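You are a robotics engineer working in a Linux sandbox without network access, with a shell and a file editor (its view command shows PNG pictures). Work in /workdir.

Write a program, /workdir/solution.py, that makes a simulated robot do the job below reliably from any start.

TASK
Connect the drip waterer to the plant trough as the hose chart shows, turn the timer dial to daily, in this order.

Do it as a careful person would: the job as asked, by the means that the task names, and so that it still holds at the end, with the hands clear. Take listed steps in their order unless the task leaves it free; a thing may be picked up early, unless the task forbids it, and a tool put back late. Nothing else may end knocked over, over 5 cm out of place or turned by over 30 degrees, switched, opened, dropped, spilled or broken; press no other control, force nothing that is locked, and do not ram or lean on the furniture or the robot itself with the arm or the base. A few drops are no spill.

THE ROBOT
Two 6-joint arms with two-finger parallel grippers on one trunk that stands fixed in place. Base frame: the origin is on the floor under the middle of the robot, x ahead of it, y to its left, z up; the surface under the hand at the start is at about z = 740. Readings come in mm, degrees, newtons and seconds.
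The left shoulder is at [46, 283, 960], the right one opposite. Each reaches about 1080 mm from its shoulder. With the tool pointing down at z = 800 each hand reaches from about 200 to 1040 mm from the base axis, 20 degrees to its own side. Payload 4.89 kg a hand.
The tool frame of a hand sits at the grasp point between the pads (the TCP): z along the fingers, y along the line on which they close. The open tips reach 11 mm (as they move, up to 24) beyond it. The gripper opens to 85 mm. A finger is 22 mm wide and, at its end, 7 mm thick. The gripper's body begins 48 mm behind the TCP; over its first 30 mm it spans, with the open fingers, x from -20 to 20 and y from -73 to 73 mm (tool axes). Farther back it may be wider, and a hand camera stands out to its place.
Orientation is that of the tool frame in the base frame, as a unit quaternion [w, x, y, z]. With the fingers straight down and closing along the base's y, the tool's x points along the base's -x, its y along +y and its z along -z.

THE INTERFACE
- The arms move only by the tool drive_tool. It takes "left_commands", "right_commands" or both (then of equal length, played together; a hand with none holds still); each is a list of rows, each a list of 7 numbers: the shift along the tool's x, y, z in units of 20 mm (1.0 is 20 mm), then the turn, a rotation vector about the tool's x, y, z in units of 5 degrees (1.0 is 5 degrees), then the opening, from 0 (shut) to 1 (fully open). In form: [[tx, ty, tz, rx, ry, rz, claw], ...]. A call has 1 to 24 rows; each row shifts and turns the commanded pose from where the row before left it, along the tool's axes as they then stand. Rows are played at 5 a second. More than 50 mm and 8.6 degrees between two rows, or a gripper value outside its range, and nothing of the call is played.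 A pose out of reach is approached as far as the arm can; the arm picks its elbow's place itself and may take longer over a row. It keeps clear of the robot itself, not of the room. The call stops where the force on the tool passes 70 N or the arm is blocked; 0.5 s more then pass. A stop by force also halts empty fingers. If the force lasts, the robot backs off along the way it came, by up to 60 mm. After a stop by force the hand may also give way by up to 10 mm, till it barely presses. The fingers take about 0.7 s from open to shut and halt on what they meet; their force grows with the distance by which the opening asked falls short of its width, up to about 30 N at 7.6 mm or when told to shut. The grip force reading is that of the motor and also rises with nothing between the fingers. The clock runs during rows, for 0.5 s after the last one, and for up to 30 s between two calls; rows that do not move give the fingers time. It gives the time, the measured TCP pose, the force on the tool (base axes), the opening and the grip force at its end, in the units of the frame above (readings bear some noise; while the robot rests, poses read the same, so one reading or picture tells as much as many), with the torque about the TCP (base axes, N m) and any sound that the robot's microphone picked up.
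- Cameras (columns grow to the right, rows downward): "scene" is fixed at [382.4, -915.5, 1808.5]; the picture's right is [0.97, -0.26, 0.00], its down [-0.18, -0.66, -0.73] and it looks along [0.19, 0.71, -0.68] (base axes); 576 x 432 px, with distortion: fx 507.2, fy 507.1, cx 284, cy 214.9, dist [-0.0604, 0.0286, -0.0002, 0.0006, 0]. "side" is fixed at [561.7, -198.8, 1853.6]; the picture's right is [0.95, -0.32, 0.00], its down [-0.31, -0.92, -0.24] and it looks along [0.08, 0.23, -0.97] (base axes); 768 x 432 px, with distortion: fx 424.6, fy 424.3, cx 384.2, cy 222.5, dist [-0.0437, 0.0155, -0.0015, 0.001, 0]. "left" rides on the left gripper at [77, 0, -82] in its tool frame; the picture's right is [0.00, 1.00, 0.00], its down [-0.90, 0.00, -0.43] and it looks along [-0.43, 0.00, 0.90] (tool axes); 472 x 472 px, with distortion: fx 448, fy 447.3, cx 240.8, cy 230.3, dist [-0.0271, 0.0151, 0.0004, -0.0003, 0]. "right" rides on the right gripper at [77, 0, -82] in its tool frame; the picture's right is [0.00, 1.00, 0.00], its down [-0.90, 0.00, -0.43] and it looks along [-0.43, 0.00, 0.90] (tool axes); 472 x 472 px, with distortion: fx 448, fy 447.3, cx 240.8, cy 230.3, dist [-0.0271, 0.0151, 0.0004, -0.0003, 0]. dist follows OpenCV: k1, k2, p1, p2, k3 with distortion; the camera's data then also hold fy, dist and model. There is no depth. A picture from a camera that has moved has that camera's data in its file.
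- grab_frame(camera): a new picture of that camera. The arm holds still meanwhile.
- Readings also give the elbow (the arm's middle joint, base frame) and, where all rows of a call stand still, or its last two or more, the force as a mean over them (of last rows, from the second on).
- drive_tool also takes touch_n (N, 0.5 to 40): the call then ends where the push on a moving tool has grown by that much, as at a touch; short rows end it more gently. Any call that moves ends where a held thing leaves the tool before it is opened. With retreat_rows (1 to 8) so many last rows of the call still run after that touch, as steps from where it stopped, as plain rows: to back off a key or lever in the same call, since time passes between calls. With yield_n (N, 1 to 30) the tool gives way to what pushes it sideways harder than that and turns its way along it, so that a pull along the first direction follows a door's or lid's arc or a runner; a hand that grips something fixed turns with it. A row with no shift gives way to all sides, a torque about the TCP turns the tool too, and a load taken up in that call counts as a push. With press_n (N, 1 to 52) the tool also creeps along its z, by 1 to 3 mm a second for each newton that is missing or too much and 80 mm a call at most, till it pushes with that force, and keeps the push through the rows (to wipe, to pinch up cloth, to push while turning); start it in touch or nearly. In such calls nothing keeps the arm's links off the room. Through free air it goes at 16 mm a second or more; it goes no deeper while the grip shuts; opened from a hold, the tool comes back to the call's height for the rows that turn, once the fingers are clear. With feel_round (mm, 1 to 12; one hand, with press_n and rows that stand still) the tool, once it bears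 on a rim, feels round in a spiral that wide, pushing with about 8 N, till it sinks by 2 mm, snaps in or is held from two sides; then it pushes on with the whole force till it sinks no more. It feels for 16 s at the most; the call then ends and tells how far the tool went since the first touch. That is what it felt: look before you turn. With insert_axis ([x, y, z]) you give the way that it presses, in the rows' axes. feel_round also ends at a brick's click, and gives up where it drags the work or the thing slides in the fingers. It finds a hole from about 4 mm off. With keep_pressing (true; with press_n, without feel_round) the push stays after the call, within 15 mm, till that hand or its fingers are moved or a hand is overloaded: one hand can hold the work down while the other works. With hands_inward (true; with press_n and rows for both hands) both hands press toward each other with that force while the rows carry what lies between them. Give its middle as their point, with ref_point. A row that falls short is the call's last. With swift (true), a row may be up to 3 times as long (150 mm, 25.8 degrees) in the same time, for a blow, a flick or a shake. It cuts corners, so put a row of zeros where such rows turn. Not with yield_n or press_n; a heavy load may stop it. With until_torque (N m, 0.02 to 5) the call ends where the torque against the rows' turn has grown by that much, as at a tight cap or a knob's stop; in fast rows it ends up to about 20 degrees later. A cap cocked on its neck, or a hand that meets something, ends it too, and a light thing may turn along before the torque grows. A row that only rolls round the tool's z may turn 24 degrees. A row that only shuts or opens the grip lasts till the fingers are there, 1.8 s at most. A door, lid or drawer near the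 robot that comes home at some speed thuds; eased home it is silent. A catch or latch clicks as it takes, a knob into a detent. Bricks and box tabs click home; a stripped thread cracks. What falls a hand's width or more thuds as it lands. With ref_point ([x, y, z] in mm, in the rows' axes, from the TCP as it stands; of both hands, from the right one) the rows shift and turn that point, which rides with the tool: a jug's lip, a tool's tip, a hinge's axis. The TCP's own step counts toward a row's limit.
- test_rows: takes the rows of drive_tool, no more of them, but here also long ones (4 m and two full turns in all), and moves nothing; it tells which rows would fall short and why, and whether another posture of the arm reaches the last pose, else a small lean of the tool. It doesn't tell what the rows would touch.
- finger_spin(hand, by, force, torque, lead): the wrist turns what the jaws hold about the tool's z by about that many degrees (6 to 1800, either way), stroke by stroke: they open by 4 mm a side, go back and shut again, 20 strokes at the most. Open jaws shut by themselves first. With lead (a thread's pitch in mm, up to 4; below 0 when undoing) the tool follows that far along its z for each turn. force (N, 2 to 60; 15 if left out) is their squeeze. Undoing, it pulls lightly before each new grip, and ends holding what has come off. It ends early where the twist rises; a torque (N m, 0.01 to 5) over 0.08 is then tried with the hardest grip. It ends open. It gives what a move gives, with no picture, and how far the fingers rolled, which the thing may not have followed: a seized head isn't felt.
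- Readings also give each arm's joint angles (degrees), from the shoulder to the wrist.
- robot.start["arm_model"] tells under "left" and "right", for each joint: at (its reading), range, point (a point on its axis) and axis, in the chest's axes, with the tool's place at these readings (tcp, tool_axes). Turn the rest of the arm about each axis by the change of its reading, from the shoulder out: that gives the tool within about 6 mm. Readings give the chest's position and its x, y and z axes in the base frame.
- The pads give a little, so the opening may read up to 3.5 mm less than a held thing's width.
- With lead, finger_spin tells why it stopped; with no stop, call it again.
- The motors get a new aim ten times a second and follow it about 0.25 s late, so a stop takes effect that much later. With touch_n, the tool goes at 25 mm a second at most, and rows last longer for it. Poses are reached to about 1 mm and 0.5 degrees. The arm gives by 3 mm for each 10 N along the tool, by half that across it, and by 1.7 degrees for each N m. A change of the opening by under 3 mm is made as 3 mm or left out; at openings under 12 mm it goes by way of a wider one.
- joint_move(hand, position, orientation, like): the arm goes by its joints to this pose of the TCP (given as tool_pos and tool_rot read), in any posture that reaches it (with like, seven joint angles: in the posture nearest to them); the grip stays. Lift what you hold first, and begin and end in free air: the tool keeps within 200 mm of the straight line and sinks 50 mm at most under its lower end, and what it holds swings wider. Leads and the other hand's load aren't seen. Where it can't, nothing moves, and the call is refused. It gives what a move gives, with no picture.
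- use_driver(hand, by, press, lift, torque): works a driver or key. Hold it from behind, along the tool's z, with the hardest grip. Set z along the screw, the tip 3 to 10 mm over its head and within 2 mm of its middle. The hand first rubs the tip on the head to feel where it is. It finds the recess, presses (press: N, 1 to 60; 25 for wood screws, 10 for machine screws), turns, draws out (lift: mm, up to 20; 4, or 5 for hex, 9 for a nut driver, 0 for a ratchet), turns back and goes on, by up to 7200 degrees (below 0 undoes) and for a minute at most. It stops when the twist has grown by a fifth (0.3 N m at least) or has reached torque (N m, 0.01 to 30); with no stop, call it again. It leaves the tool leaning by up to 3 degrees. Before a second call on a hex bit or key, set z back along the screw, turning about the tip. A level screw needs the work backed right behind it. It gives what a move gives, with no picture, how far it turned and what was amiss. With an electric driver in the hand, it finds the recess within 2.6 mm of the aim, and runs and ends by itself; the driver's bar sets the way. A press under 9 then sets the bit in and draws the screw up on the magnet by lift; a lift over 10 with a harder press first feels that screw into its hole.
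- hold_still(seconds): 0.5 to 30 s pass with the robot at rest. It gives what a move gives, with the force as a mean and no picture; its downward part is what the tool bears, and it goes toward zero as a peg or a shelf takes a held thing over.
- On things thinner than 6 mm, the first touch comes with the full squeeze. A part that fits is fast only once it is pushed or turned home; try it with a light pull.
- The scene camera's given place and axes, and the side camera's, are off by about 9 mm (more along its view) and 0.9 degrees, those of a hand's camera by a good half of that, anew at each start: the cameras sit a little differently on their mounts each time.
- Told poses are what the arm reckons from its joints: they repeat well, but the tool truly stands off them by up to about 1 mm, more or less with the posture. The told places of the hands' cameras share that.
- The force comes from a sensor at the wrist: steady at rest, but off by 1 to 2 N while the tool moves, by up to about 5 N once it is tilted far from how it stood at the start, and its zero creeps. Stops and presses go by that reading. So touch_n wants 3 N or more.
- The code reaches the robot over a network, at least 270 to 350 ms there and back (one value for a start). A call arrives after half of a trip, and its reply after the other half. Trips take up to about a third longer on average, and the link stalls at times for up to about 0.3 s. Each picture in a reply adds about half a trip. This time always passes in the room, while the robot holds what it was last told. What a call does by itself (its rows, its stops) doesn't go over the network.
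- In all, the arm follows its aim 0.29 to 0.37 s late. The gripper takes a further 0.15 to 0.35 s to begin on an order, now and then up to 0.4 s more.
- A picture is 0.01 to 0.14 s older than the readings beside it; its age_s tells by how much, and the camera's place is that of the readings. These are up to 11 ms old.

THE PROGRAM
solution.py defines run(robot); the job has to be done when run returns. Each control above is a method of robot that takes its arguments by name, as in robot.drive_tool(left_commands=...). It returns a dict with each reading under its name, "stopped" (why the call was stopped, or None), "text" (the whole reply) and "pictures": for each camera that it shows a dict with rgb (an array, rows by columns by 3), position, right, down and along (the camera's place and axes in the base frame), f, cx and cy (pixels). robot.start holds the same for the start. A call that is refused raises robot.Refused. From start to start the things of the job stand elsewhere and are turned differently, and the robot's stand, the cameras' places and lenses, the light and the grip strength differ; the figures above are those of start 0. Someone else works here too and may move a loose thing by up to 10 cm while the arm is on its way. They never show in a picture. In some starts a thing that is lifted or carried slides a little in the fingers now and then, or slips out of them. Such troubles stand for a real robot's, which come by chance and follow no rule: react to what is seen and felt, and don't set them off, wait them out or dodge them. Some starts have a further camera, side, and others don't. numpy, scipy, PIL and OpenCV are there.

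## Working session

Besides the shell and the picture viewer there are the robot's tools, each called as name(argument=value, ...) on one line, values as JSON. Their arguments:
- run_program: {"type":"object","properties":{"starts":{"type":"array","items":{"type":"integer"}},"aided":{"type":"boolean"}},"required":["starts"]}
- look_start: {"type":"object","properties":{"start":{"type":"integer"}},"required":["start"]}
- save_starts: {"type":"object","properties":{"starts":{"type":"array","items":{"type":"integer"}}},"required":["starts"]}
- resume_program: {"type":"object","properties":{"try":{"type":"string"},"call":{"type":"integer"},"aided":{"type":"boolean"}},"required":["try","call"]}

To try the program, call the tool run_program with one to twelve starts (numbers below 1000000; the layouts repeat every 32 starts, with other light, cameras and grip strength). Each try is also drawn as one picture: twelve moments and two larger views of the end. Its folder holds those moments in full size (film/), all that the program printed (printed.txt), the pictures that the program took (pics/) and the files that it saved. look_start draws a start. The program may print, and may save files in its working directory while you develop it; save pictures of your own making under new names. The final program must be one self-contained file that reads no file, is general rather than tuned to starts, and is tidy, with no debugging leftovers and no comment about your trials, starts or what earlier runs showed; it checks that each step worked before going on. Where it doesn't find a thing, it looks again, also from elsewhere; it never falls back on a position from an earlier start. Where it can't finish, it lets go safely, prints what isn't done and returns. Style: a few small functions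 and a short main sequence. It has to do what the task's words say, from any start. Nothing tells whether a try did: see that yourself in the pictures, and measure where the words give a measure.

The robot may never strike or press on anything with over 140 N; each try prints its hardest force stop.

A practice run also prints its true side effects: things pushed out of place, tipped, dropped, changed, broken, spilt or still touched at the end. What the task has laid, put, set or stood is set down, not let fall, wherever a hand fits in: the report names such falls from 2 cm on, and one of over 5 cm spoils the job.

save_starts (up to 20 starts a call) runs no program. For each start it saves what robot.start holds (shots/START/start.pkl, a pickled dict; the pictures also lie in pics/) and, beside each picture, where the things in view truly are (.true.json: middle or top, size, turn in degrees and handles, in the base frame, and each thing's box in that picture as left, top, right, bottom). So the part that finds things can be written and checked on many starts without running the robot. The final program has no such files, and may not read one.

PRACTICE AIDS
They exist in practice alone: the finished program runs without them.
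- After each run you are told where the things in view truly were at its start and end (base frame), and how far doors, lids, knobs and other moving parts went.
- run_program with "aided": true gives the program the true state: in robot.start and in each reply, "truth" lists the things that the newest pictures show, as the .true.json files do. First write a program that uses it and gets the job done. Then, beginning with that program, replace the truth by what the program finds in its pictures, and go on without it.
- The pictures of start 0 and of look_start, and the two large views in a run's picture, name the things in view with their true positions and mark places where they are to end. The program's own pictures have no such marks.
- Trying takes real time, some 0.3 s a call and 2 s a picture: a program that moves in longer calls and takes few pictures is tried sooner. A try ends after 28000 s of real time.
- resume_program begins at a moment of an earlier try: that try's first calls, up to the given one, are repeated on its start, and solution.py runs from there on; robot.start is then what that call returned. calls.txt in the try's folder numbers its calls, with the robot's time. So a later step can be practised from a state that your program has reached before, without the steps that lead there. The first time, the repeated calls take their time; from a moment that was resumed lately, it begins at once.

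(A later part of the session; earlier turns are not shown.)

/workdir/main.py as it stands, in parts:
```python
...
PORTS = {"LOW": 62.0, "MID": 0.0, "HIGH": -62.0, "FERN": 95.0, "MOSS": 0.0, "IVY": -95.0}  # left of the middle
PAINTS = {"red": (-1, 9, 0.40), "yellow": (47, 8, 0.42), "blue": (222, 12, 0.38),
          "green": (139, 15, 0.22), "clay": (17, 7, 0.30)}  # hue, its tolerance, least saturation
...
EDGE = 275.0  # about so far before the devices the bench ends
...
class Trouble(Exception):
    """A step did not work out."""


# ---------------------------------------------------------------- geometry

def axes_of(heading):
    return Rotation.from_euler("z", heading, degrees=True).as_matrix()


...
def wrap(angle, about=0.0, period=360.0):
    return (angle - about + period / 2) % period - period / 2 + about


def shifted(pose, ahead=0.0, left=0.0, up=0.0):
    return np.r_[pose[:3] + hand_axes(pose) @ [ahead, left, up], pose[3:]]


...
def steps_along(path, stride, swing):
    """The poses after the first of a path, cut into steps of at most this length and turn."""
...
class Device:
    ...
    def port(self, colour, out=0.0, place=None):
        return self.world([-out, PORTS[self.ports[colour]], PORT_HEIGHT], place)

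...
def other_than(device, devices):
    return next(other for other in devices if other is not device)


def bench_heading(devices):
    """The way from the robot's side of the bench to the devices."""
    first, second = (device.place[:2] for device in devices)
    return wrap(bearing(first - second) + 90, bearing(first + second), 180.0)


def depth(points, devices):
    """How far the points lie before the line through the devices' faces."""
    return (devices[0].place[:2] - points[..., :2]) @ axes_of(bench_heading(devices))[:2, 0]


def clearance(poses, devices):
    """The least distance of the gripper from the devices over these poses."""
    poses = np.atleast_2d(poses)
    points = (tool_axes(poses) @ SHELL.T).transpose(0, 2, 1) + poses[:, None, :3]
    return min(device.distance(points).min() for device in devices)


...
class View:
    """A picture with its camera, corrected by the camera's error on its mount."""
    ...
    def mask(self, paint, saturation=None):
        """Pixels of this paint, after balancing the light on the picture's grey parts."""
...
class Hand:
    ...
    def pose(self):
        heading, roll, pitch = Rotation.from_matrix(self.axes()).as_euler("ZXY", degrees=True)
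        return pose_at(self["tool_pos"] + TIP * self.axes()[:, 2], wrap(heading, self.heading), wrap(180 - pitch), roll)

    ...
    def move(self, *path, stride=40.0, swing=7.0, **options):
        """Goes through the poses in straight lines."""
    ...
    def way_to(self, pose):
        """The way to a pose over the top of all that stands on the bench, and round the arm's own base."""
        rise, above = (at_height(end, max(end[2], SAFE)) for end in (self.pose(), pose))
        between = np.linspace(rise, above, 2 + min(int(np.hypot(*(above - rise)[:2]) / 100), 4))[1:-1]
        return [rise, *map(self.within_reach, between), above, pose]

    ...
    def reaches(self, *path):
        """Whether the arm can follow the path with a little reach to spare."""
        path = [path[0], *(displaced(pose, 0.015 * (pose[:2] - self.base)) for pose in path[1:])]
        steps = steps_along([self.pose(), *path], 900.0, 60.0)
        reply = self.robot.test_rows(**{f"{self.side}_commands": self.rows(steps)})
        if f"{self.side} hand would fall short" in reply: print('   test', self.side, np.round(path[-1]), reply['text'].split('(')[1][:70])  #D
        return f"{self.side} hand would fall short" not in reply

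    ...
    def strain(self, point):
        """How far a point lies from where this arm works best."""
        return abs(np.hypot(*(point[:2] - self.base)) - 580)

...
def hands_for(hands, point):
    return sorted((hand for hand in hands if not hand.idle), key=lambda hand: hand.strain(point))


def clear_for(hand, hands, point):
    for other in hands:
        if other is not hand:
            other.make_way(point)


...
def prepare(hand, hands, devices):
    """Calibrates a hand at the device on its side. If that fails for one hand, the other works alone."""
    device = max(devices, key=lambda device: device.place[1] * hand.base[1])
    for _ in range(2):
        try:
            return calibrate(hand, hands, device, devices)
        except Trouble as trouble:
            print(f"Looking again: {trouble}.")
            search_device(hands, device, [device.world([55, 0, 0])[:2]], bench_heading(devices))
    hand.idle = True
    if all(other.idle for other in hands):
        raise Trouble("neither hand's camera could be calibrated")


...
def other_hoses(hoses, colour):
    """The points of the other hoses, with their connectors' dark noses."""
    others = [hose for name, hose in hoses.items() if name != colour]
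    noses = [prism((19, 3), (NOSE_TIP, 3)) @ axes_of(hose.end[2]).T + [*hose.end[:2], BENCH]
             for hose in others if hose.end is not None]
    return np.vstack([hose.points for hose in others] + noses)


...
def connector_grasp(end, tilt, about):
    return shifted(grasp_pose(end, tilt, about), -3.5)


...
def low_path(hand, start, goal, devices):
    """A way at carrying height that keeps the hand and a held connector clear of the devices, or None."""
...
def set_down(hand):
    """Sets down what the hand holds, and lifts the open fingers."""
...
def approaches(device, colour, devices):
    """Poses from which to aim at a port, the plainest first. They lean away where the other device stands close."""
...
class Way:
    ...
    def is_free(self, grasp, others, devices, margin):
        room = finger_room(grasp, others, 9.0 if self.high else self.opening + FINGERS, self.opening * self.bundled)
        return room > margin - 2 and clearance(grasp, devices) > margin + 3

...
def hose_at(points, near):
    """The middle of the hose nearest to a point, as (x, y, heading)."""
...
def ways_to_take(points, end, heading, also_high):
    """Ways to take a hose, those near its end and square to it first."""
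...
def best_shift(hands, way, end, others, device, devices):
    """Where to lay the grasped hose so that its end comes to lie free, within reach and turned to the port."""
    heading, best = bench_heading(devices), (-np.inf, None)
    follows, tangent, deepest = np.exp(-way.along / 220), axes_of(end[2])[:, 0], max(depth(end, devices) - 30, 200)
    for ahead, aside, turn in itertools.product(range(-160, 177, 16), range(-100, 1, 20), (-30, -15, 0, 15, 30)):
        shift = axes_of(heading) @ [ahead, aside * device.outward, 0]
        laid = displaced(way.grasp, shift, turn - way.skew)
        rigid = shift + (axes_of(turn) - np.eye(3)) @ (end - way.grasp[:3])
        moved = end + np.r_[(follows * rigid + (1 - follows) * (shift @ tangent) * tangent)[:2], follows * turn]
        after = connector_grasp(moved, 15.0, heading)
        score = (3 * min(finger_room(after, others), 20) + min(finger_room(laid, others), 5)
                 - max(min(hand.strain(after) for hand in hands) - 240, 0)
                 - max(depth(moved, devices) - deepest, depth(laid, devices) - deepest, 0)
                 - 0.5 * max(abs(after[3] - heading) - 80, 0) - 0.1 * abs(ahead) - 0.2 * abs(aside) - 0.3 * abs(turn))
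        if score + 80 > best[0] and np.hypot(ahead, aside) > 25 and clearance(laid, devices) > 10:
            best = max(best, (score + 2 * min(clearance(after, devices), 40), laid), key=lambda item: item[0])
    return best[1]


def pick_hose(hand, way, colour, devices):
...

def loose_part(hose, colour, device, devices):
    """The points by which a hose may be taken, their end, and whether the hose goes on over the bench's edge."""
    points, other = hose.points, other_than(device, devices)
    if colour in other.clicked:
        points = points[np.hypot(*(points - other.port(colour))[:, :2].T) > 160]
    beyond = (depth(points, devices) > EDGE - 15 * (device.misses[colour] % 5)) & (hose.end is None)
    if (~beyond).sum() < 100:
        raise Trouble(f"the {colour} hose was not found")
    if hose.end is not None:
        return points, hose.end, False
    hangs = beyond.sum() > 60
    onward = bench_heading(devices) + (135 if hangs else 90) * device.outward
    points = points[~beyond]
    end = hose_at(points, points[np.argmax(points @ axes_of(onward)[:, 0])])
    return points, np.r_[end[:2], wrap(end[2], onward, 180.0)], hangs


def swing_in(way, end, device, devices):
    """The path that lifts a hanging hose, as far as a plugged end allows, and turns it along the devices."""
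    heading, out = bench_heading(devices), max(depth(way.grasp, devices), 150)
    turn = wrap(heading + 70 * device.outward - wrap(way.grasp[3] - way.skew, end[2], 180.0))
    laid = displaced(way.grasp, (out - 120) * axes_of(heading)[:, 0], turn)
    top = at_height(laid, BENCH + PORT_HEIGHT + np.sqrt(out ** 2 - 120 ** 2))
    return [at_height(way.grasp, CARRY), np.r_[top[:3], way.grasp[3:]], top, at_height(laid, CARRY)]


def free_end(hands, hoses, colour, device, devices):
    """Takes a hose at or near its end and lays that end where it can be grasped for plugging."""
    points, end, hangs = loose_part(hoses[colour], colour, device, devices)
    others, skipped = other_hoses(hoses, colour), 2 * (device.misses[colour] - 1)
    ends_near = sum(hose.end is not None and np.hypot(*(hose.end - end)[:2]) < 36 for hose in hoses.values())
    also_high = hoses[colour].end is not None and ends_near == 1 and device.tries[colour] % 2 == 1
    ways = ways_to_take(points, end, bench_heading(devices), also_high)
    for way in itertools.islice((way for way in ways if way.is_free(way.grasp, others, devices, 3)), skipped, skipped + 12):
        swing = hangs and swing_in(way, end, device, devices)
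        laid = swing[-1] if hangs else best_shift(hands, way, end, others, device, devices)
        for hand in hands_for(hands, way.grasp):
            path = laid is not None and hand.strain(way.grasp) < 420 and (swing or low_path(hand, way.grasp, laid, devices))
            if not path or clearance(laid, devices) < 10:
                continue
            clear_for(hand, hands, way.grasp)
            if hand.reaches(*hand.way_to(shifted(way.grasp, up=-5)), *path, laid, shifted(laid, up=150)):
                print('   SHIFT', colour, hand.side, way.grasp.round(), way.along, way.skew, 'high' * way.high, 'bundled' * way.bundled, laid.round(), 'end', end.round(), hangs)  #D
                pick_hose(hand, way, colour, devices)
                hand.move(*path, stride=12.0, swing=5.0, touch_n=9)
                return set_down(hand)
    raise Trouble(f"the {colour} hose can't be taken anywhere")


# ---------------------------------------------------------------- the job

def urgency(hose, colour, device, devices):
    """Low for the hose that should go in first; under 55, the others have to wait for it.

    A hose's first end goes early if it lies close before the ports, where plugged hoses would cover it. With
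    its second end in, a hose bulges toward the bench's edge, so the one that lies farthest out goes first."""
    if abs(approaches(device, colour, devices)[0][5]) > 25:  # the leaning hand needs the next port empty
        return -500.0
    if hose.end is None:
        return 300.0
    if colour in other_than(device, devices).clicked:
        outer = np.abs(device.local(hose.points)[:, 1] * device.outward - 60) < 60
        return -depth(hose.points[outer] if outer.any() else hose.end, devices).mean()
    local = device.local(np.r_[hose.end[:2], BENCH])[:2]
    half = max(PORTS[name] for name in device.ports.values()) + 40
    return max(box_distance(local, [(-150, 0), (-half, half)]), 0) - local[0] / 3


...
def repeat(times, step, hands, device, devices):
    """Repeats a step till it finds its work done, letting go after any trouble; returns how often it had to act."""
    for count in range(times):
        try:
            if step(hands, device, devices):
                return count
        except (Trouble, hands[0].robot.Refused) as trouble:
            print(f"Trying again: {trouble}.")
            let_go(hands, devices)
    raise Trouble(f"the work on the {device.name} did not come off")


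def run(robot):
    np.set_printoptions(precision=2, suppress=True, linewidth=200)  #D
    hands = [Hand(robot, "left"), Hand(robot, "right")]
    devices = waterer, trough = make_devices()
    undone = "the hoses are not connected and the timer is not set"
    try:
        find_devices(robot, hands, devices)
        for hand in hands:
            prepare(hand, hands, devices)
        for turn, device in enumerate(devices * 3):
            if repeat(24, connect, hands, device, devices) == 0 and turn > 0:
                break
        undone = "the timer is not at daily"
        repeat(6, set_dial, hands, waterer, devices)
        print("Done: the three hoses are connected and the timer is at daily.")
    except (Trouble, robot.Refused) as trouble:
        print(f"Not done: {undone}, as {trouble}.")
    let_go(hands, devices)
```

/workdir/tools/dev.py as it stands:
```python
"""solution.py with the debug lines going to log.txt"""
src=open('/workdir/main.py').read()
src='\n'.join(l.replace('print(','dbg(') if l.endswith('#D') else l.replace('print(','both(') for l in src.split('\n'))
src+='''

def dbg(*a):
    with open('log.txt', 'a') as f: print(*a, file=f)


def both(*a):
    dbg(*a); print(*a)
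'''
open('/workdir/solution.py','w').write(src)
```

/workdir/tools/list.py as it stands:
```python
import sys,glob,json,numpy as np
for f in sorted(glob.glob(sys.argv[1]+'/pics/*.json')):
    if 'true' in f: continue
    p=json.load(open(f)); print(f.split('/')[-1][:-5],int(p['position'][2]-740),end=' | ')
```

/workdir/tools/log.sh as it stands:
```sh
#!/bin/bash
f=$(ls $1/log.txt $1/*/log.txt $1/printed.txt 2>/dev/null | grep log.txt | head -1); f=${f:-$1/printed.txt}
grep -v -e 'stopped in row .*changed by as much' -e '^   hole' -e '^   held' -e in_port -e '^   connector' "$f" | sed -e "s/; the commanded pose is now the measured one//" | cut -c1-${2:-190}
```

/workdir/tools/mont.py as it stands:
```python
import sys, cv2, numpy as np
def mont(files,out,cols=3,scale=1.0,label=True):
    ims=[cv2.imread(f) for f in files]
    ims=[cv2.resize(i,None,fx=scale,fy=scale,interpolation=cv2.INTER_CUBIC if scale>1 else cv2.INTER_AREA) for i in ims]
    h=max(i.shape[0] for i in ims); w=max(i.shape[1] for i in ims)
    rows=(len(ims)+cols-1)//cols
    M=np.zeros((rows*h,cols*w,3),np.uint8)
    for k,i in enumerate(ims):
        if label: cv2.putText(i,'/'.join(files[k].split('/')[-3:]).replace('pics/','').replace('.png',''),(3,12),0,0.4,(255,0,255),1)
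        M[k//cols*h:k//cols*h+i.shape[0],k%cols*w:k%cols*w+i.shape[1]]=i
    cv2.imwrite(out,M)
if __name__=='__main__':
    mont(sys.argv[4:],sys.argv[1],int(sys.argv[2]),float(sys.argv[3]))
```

View /workdir/view/a.png

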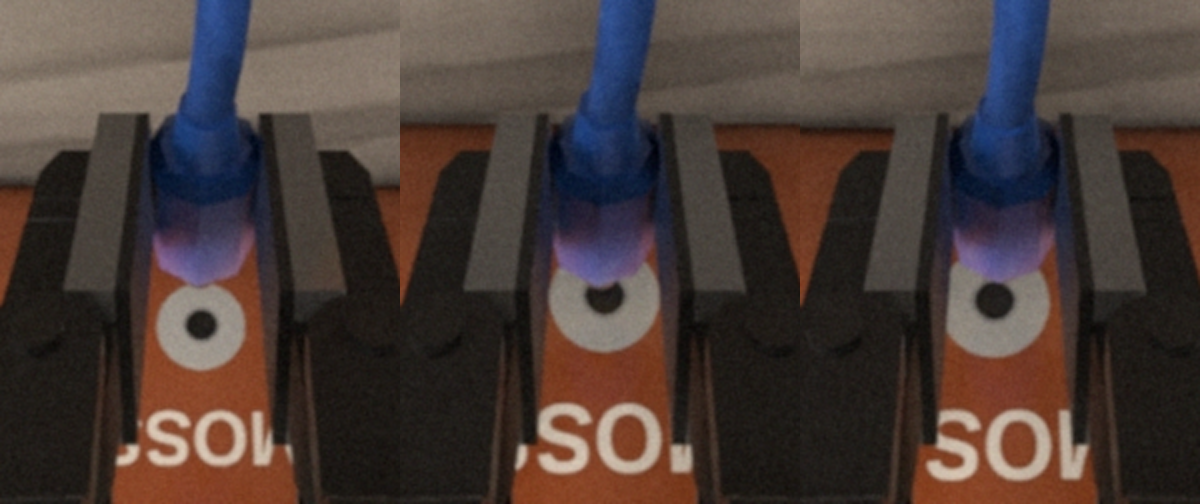

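```bash
cd /workdir && for r in 64 65; do echo == $r; tools/log.sh runs/022_start$r 140 | grep -e SHIFT -e Trying -e PLUG -e 'close hose' -e order -e 'close look' -e pinch| grep -v -e 'pinch: touched -' | cut -c1-135; done
```

```text
== 64
   order {'blue': 20, 'red': 51, 'yellow': 53}
   SHIFT blue left [613. 134. 745. -43.  25.   0.] 88 45   [533. 137. 745. -88.  25.   0.] end [603. 222.  97.] False
   close hose [-0.5  1.2  0.   0.   0.   0. ] -1.0 5.5 22.7
   order {'blue': 47, 'red': 55, 'yellow': 66}
   SHIFT blue left [539. 116. 740. -85.   0.   0.] 112 0  bundled [459. 119. 740. -70.   0.   0.] end [524. 225.  97.] False
   close hose [-0.9  0.9  0.   0.   0.   0. ] 2.0 -12.0 60.0
   order {'red': 65, 'yellow': 227, 'blue': 300}
   PLUG red left goal [-90.  -0.  51.] [15.  0.]
   close look [-0.1 -1.2  0.  -0.3  0.   0. ] room 67.5
   pinch: touched 0.1
   order {'blue': 193, 'yellow': 300}
   SHIFT blue right [408. 215. 740. -66.   0.   0.] 0 0 high  [456. 213. 740. -96.   0.   0.] end [408. 215. 114.] False
   close hose [ 0.5 -0.3  0.   0.   0.   0. ] -1.0 -7.7 145.4
   order {'blue': 133, 'yellow': 300}
   PLUG blue left goal [-90. -62.  51.] [15.  0.]
   close look [-0.3 -1.   0.  -0.2  0.   0. ] room 100.0
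   order {'yellow': 300}
   SHIFT yellow right [412. 134. 740.  88.   0.   0.] 0 0   [544. 129. 791.  68.   0.   0.] end [412. 134.  88.] True
   close hose [-21.5 -68.3   0.    0.    0.    0. ] 29.0 76.1 158.2
Trying again: the yellow hose does not lie free where it was seen.
   order {'yellow': 300}
   SHIFT yellow right [423.  27. 740.  -6.   0.   0.] 0 25   [541.  22. 791. -87.   0.   0.] end [423.  27. 149.] True
   close hose [-0.2  0.4  0.   0.   0.   0. ] 12.0 49.0 158.2
   order {'yellow': 87}
   PLUG yellow left goal [-90.  62.  51.] [15.  0.]
   close look [ 0.  -1.2  0.   0.3  0.   0. ] room 100.0
   order {'red': -166, 'blue': -110, 'yellow': -59}
   PLUG red right goal [-90.  95.  51.] [15. -0.]
   close look [-0.1  0.9  0.   0.2  0.   0. ] room 100.0
   order {'blue': -111, 'yellow': -80}
   SHIFT blue right [ 640. -307.  745.  128.   25.    0.] 0 0   [ 577. -305.  745.  128.   25.    0.] end [ 640. -307.  -52.] False
   close hose [-0.5  0.   0.   0.   0.   0. ] 0.0 100.0 16.0
   order {'blue': -161, 'yellow': -82}
   PLUG blue right goal [-90.   0.  51.] [15. -0.]
   close look [-0.2  0.7  0.  -0.3  0.   0. ] room 100.0
   order {'yellow': -82}
   SHIFT yellow right [ 580. -179.  740.  -57.    0.    0.] 0 0   [ 516. -176.  740.  -57.    0.    0.] end [ 580. -179.  -57.] False
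   close hose [0.2 0.7 0.  0.  0.  0. ] -1.0 36.4 11.0
   order {'yellow': -149}
   PLUG yellow right goal [-90. -95.  51.] [15. -0.]
   close look [-0.2  1.5  0.  -0.3  0.   0. ] room 37.3
== 65
   order {'yellow': 87, 'blue': 104, 'red': 138}
   PLUG yellow left goal [-90.  62.  51.] [15.  0.]
   close look [ 0.6 -1.5  0.  -1.   0.   0. ] room 100.0
   order {'blue': 79, 'red': 136}
   PLUG red left goal [-90.  -0.  51.] [15.  0.]
   close look [ 0.7 -0.5  0.  -0.9  0.   0. ] room 22.7
   order {'blue': 79}
   PLUG blue left goal [-90. -58.  50.] [ 15. -20.]
   close look [ 0.4 -1.3  0.   0.4  0.   0. ] room 100.0
   order {'red': -139, 'blue': -105, 'yellow': 300}
   PLUG red right goal [-90.  95.  51.] [15. -0.]
   close look [-0.6 -0.5  0.  -0.2  0.   0. ] room 1.6
   pinch: touched 6.4
Trying again: the fingers came down on something.
   order {'red': -137, 'yellow': -129, 'blue': -105}
   SHIFT red right [ 803. -209.  745.  128.   25.    0.] 0 0   [ 780. -230.  745.  143.   25.    0.] end [ 803. -209.  -52.] False
   close hose [-1.9 -0.6  0.   0.   0.   0. ] 1.0 12.9 133.2
   order {'red': -148, 'yellow': -130, 'blue': -109}
   PLUG red right goal [-90.  95.  51.] [15. -0.]
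   close look [-0.7 -0.5  0.  -0.2  0.   0. ] room 26.9
   order {'yellow': -138, 'blue': -106}
   PLUG yellow right goal [-90. -95.  51.] [15. -0.]
Trying again: the yellow connector does not lie free where it was seen.
   order {'yellow': -138, 'blue': -106}
   PLUG yellow right goal [-90. -95.  51.] [15. -0.]
   close look [-1.  -0.5  0.   1.3  0.   0. ] room 33.5
   order {'blue': -116}
   PLUG blue right goal [-90.  -0.  51.] [ 9. -0.]
   close look [ 0.1 -0.9  0.   0.8  0.   0. ] room 100.0
```

```bash
cd /workdir && python3 tools/list.py runs/022_start64 | tr '|' '\n' | sed -n 13,44p | tr '\n' '|'; echo; python3 tools/list.py runs/022_start65 | tr '|' '\n' | sed -n 26,50p | tr '\n' '|'; grep -B5 'yellow connector does not lie' runs/022_start65/log.txt | cut -c1-120
```

```text
 040_right 265 | 045_right 152 | 050_left 459 | 056_left 142 | 071_left 460 | 076_left 180 | 091_left 459 | 094_left 459 | 099_left 159 | 109_left 133 | 111_left 117 | 119_left 460 | 123_left 460 | 126_left 458 | 133_right 178 | 146_left 458 | 149_left 459 | 154_left 160 | 162_left 133 | 164_left 117 | 172_left 460 | 175_left 460 | 178_left 459 | 184_right 179 | 191_left 457 | 194_left 459 | 197_left 460 | 203_right 180 | 219_left 459 | 224_left 160 | 232_left 133 | 234_left 111 |
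 120_left 127 | 122_left 112 | 130_left 460 | 135_right 456 | 138_right 457 | 143_right 158 | 150_right 457 | 154_right 459 | 160_right 141 | 172_right 457 | 176_right 458 | 180_right 158 | 189_right 132 | 192_right 116 | 199_right 458 | 203_right 457 | 207_right 158 | 212_right 458 | 216_right 458 | 220_right 158 | 228_right 132 | 230_right 114 | 237_right 458 | 242_right 167 | 251_right 142 |   connector [ 925.6 -121.8  -11.8] 1.0 0.92
   order {'yellow': -138, 'blue': -106}
   plan yellow right [ 779. -153.  743.  -38.   15.    0.] room 33.3 gap 70.6
   PLUG yellow right goal [-90. -95.  51.] [15. -0.]
   connector [ 777.2 -151.9  -38.8] 0.62 0.65
Trying again: the yellow connector does not lie free where it was seen.
```

View /workdir/runs/022_start64/film.png

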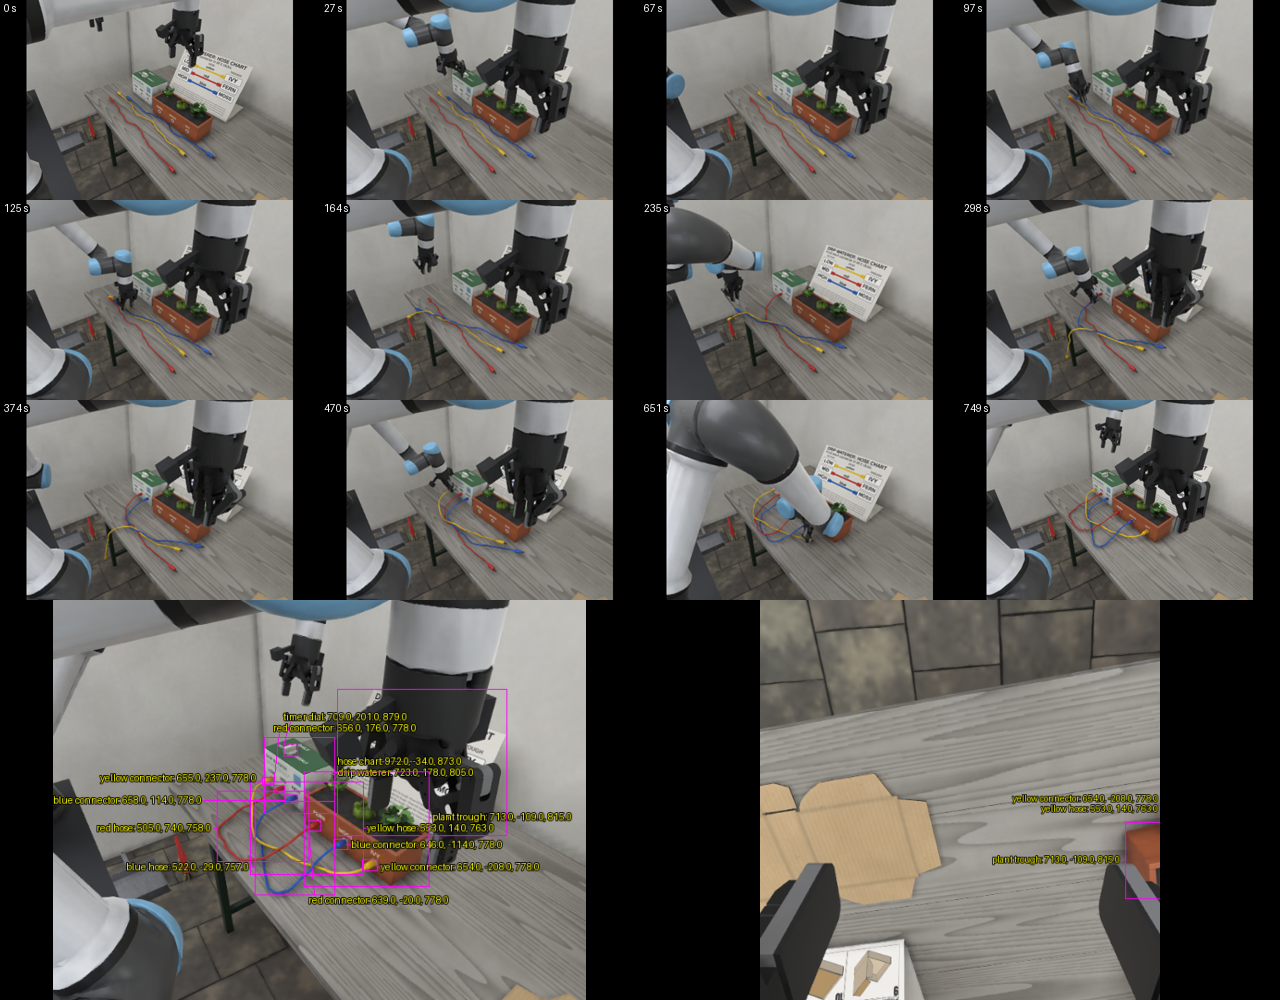

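```bash
cd /workdir && P=runs/022_start64/pics; python3 tools/mont.py view/a.png 4 0.7 $P/050_left.png $P/071_left.png $P/091_left.png $P/094_left.png $P/123_left.png $P/149_left.png $P/175_left.png runs/022_start65/pics/207_right.png
```

```text
(no output)
```

View /workdir/view/a.png

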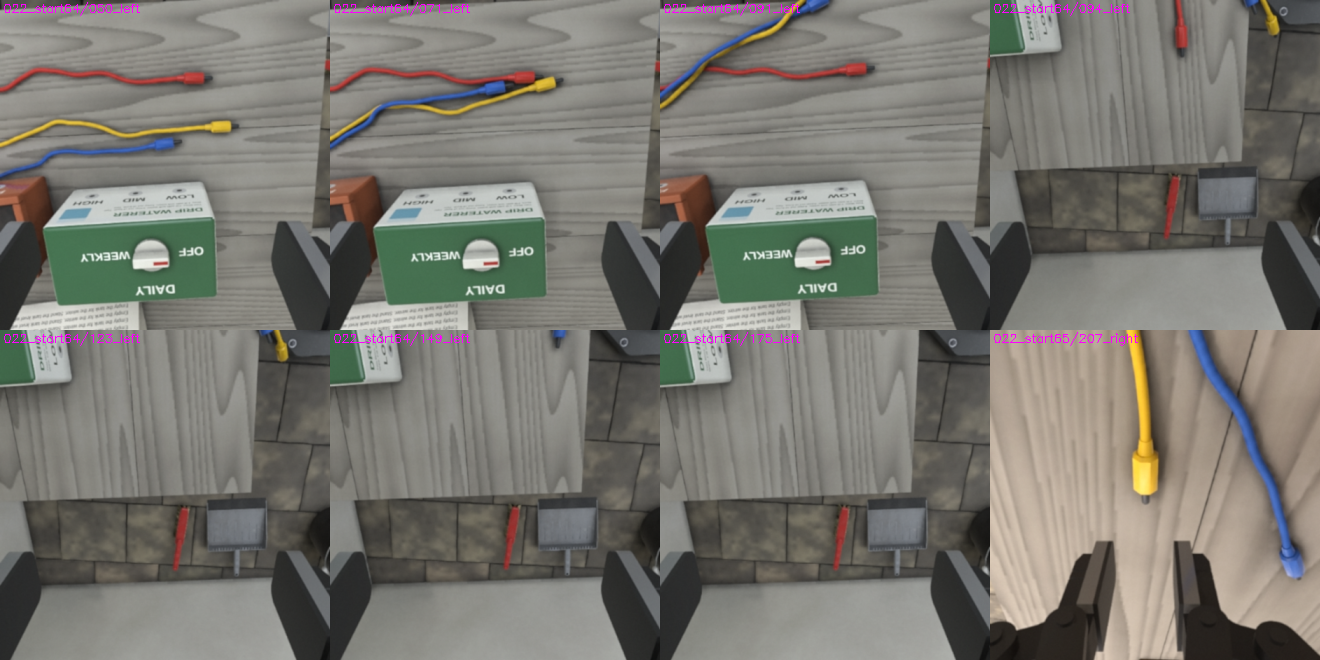

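```bash
cd /workdir && python3 - <<'EOF'
import sys; sys.path[:0]=['.','tools']
from main import *; from pics import pic
v=View(pic('runs/022_start65/pics/207_right.png')); v.mask('yellow')
print(v.picture['rgb'][205,205:240:3].tolist()); print(v.hsv[205,205:240:3].round(2).tolist())
EOF
python3 - <<'EOF'
s=open('/workdir/main.py').read()
def rep(a,b):
    global s
    assert s.count(a)==1,(a,s.count(a))
    s=s.replace(a,b)
rep('''        after = connector_grasp(moved, 15.0, heading)
''','''        after = connector_grasp(moved, 15.0, heading)
        farthest = np.array([laid[:3], end + rigid + 40 * axes_of(turn) @ tangent])
''')
rep('''                 - max(depth(moved, devices) - deepest, depth(laid, devices) - deepest, 0)
''','''                 - 2 * max(depth(farthest, devices).max() - deepest, 0)
''')
rep('''    follows, tangent, deepest = np.exp(-way.along / 220), axes_of(end[2])[:, 0], max(depth(end, devices) - 30, 200)
''','''    follows, tangent, deepest = np.exp(-way.along / 220), axes_of(end[2])[:, 0], EDGE - 70 - 30 * way.bundled
''')
old=s[s.index('def loose_part('):s.index('def swing_in(')]
rep(old,'''def hangs(hose, device, devices):
    """Whether the hose's loose end was not found and the hose goes on over the bench's edge."""
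    beyond = depth(hose.points, devices) > EDGE - 25
    outward = hose.points @ axes_of(bench_heading(devices))[:, 1] * device.outward
    return hose.end is None and beyond.sum() > 60 and outward[beyond].max() > outward.max() - 100


def loose_part(hose, colour, device, devices):
    """The points by which a hose may be taken, and their end."""
    points, other = hose.points, other_than(device, devices)
    if colour in other.clicked:
        points = points[np.hypot(*(points - other.port(colour))[:, :2].T) > 160]
    if hose.end is None:
        points = points[depth(points, devices) < EDGE - 15 * (device.misses[colour] % 5)]
    if len(points) < 100:
        raise Trouble(f"the {colour} hose was not found")
    if hose.end is not None:
        return points, hose.end
    onward = bench_heading(devices) + (135 if hangs(hose, device, devices) else 90) * device.outward
    end = hose_at(points, points[np.argmax(points @ axes_of(onward)[:, 0])])
    return points, np.r_[end[:2], wrap(end[2], onward, 180.0)]


''')
old=s[s.index('def free_end('):s.index('# ---------------------------------------------------------------- the job')]
rep(old,'''def shift_hose(hand, way, path, colour, devices):
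    """Takes a hose along the path and sets it down. If it snags, it is to be put only part of the way back."""
    pick_hose(hand, way, colour, devices)
    try:
        hand.move(*path, stride=12.0, swing=5.0, touch_n=7)
    except Trouble:
        hand.origin = (hand.origin + 2 * hand.pose()) / 3
        raise
    set_down(hand)


def free_end(hands, hoses, colour, device, devices):
    """Takes a hose at or near its end and lays that end where it can be grasped for plugging."""
    points, end = loose_part(hoses[colour], colour, device, devices)
    others, skipped = other_hoses(hoses, colour), 2 * (device.misses[colour] - 1)
    ends_near = sum(hose.end is not None and np.hypot(*(hose.end - end)[:2]) < 36 for hose in hoses.values())
    also_high = hoses[colour].end is not None and ends_near == 1 and device.tries[colour] % 2 == 1
    ways = ways_to_take(points, end, bench_heading(devices), also_high)
    ways = (way for way in ways if way.is_free(way.grasp, others, devices, 3))
    for way in itertools.islice(ways, skipped, skipped + 12):
        swing = hangs(hoses[colour], device, devices) and swing_in(way, end, device, devices)
        laid = swing[-1] if swing else best_shift(hands, way, end, others, device, devices)
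        if laid is None or clearance(laid, devices) < 10:
            continue
        for hand in hands_for(hands, way.grasp):
            path = hand.strain(way.grasp) < 420 and (swing or low_path(hand, way.grasp, laid, devices))
            if path:
                clear_for(hand, hands, way.grasp)
                if hand.reaches(*hand.way_to(shifted(way.grasp, up=-5)), *path, laid, shifted(laid, up=150)):
                    print('   SHIFT', colour, hand.side, way.grasp.round(), way.along, way.skew, 'high' * way.high, 'bundled' * way.bundled, laid.round(), 'end', end.round(), 'swing' * bool(swing))  #D
                    return shift_hose(hand, way, path, colour, devices)
    raise Trouble(f"the {colour} hose can't be taken anywhere")


''')
rep('''    A hose's first end goes early if it lies close before the ports, where plugged hoses would cover it. With
    its second end in, a hose bulges toward the bench's edge, so the one that lies farthest out goes first."""
    if abs(approaches(device, colour, devices)[0][5]) > 25:  # the leaning hand needs the next port empty
        return -500.0
    if hose.end is None:
        return 300.0
    if colour in other_than(device, devices).clicked:
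''','''    Plugged hoses bulge toward the bench's edge and push others that way, so what lies far out goes first.
    Else a hose's first end goes early if it lies close before the ports, where plugged hoses would cover it."""
    if hangs(hose, device, devices):
        return -600.0
    if abs(approaches(device, colour, devices)[0][5]) > 25:  # the leaning hand needs the next port empty
        return -500.0
    if hose.end is None:
        return 300.0
    if depth(hose.end, devices) > EDGE - 35:
        return -depth(hose.end, devices)
    if colour in other_than(device, devices).clicked:
''')
open('/workdir/main.py','w').write(s)
EOF
python3 - <<'EOF'
import sys,pickle,glob,json; sys.path[:0]=['/workdir','/workdir/tools']
print(open('/workdir/tools/layouts2.py').read()[:1500])
EOF
```

```text
[[252, 212, 94], [255, 222, 72], [254, 223, 73], [255, 231, 97], [254, 231, 109], [254, 230, 107], [255, 229, 106], [255, 221, 93], [237, 186, 58], [216, 164, 45], [208, 158, 44], [193, 150, 60]]
[[51.560001373291016, 0.550000011920929, 0.8899999856948853], [55.5, 0.6499999761581421, 0.9200000166893005], [56.33000183105469, 0.6499999761581421, 0.9200000166893005], [58.84000015258789, 0.5400000214576721, 0.9200000166893005], [59.279998779296875, 0.47999998927116394, 0.9200000166893005], [58.56999969482422, 0.49000000953674316, 0.9200000166893005], [57.7599983215332, 0.5, 0.9200000166893005], [54.20000076293945, 0.5600000023841858, 0.9200000166893005], [47.95000076293945, 0.6899999976158142, 0.8600000143051147], [46.349998474121094, 0.7400000095367432, 0.7799999713897705], [46.2400016784668, 0.7400000095367432, 0.75], [45.45000076293945, 0.6200000047683716, 0.6800000071525574]]
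"""device places of all layouts from the scene picture"""
import sys,pickle; sys.path[:0]=['.']
import numpy as np
from main import *
out={}
for s in range(32):
    d=pickle.load(open(f'shots/{s}/start.pkl','rb')); v=View(d['pictures']['scene']); devs=make_devices()
    sp=[likely_spots([v],x) for x in devs]
    if not all(sp): print(s,'missing'); continue
    a,b=sp[0][0],sp[1][0]; hd=wrap(bearing(a-b)+90,bearing(a+b),180.)
    q=[]
    for x,spot in zip(devs,(a,b)):
        e=min(paint_blobs(v,x),key=lambda e:np.hypot(*(footprint(v,e,x)[0]-spot))); e=e[beyond_outline(e,e)>-1.0]
        shape=np.vstack([corners(bx) for bx in x.painted]); best=None
        for h in hd+np.array([-40,-20,0,20,40]):
            p,ag=fit_outline(v,e,lambda p:[x.world(shape+p[3]*UP,p[:3])],np.r_[spot-55*axes_of(h)[:2,0],h,0],np.array([30,30,30,3.]))
            err=np.abs(beyond_outline(e,v.project(x.world(shape+p[3]*UP,p[:3])))+.5).mean()
            if best is None or err<best[0]: best=(err,p[:3])
        x.place=best[1]; q.append(round(best[0],1))
    out[s]=[x.place for x in devs]
    w,t=devs
    print(s,w.place.round(),t.place.round(),'rel',round(w.place[2]-t.place[2]),q,'HIGH in trough',t.local(w.port('blue',46))[:2].round(),'FERN in waterer',w.local(t.port('red',46))[:2].round())
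pickle.dump(out,open('tools/places.pkl','wb'))
```

```bash
cd /workdir && python3 - <<'EOF'
s=open('/workdir/main.py').read()
def rep(a,b):
    global s
    assert s.count(a)==1,(a,s.count(a))
    s=s.replace(a,b)
rep('"yellow": (47, 8, 0.42)','"yellow": (51, 12, 0.42)')
rep('''    """A step did not work out."""

''','''    """A step did not work out."""


MISHAPS = (Trouble, ValueError, IndexError, cv2.error)  # a fit can also fail on a poor picture

''')
rep("        except (Trouble, hands[0].robot.Refused) as trouble:","        except (*MISHAPS, hands[0].robot.Refused) as trouble:")
rep("    except (Trouble, robot.Refused) as trouble:","    except (*MISHAPS, robot.Refused) as trouble:")
rep('''        except Trouble as trouble:
            print(f"Looking again''','''        except MISHAPS as trouble:
            print(f"Looking again''')
open('/workdir/main.py','w').write(s)
EOF
grep -v '#D$' main.py > /tmp/final.py; awk 'length>120{print FILENAME": "FNR": "length": "$0}' /tmp/final.py; python3 -m pyflakes /tmp/final.py 2>&1 | head; wc -l /tmp/final.py
```

```text
/tmp/final.py: 559: 123:         steps = [steps_along([self.pose(), shifted(pose, up=8)], 4.0, 7.0), steps_along([shifted(pose, up=8), pose], 1, 7)]
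/tmp/final.py: 862: 121:     for hand, goal in itertools.product(hands_for(hands, (end + device.place) / 2), approaches(device, colour, devices)):
python3.13: No module named pyflakes
1204 /tmp/final.py
```

```bash
cd /workdir && python3 - <<'EOF'
s=open('/workdir/main.py').read()
def rep(a,b):
    global s
    assert s.count(a)==1,(a,s.count(a))
    s=s.replace(a,b)
rep('''        steps = [steps_along([self.pose(), shifted(pose, up=8)], 4.0, 7.0), steps_along([shifted(pose, up=8), pose], 1, 7)]
''','''        near = shifted(pose, up=8)
        steps = [steps_along([self.pose(), near], 4.0, 7.0), steps_along([near, pose], 1.0, 7.0)]
''')
rep('''    for hand, goal in itertools.product(hands_for(hands, (end + device.place) / 2), approaches(device, colour, devices)):
''','''    goals = approaches(device, colour, devices)
    for hand, goal in itertools.product(hands_for(hands, (end + device.place) / 2), goals):
''')
open('/workdir/main.py','w').write(s)
EOF
python3 tools/dev.py; python3 -m py_compile solution.py
```

```text
(no output)
```

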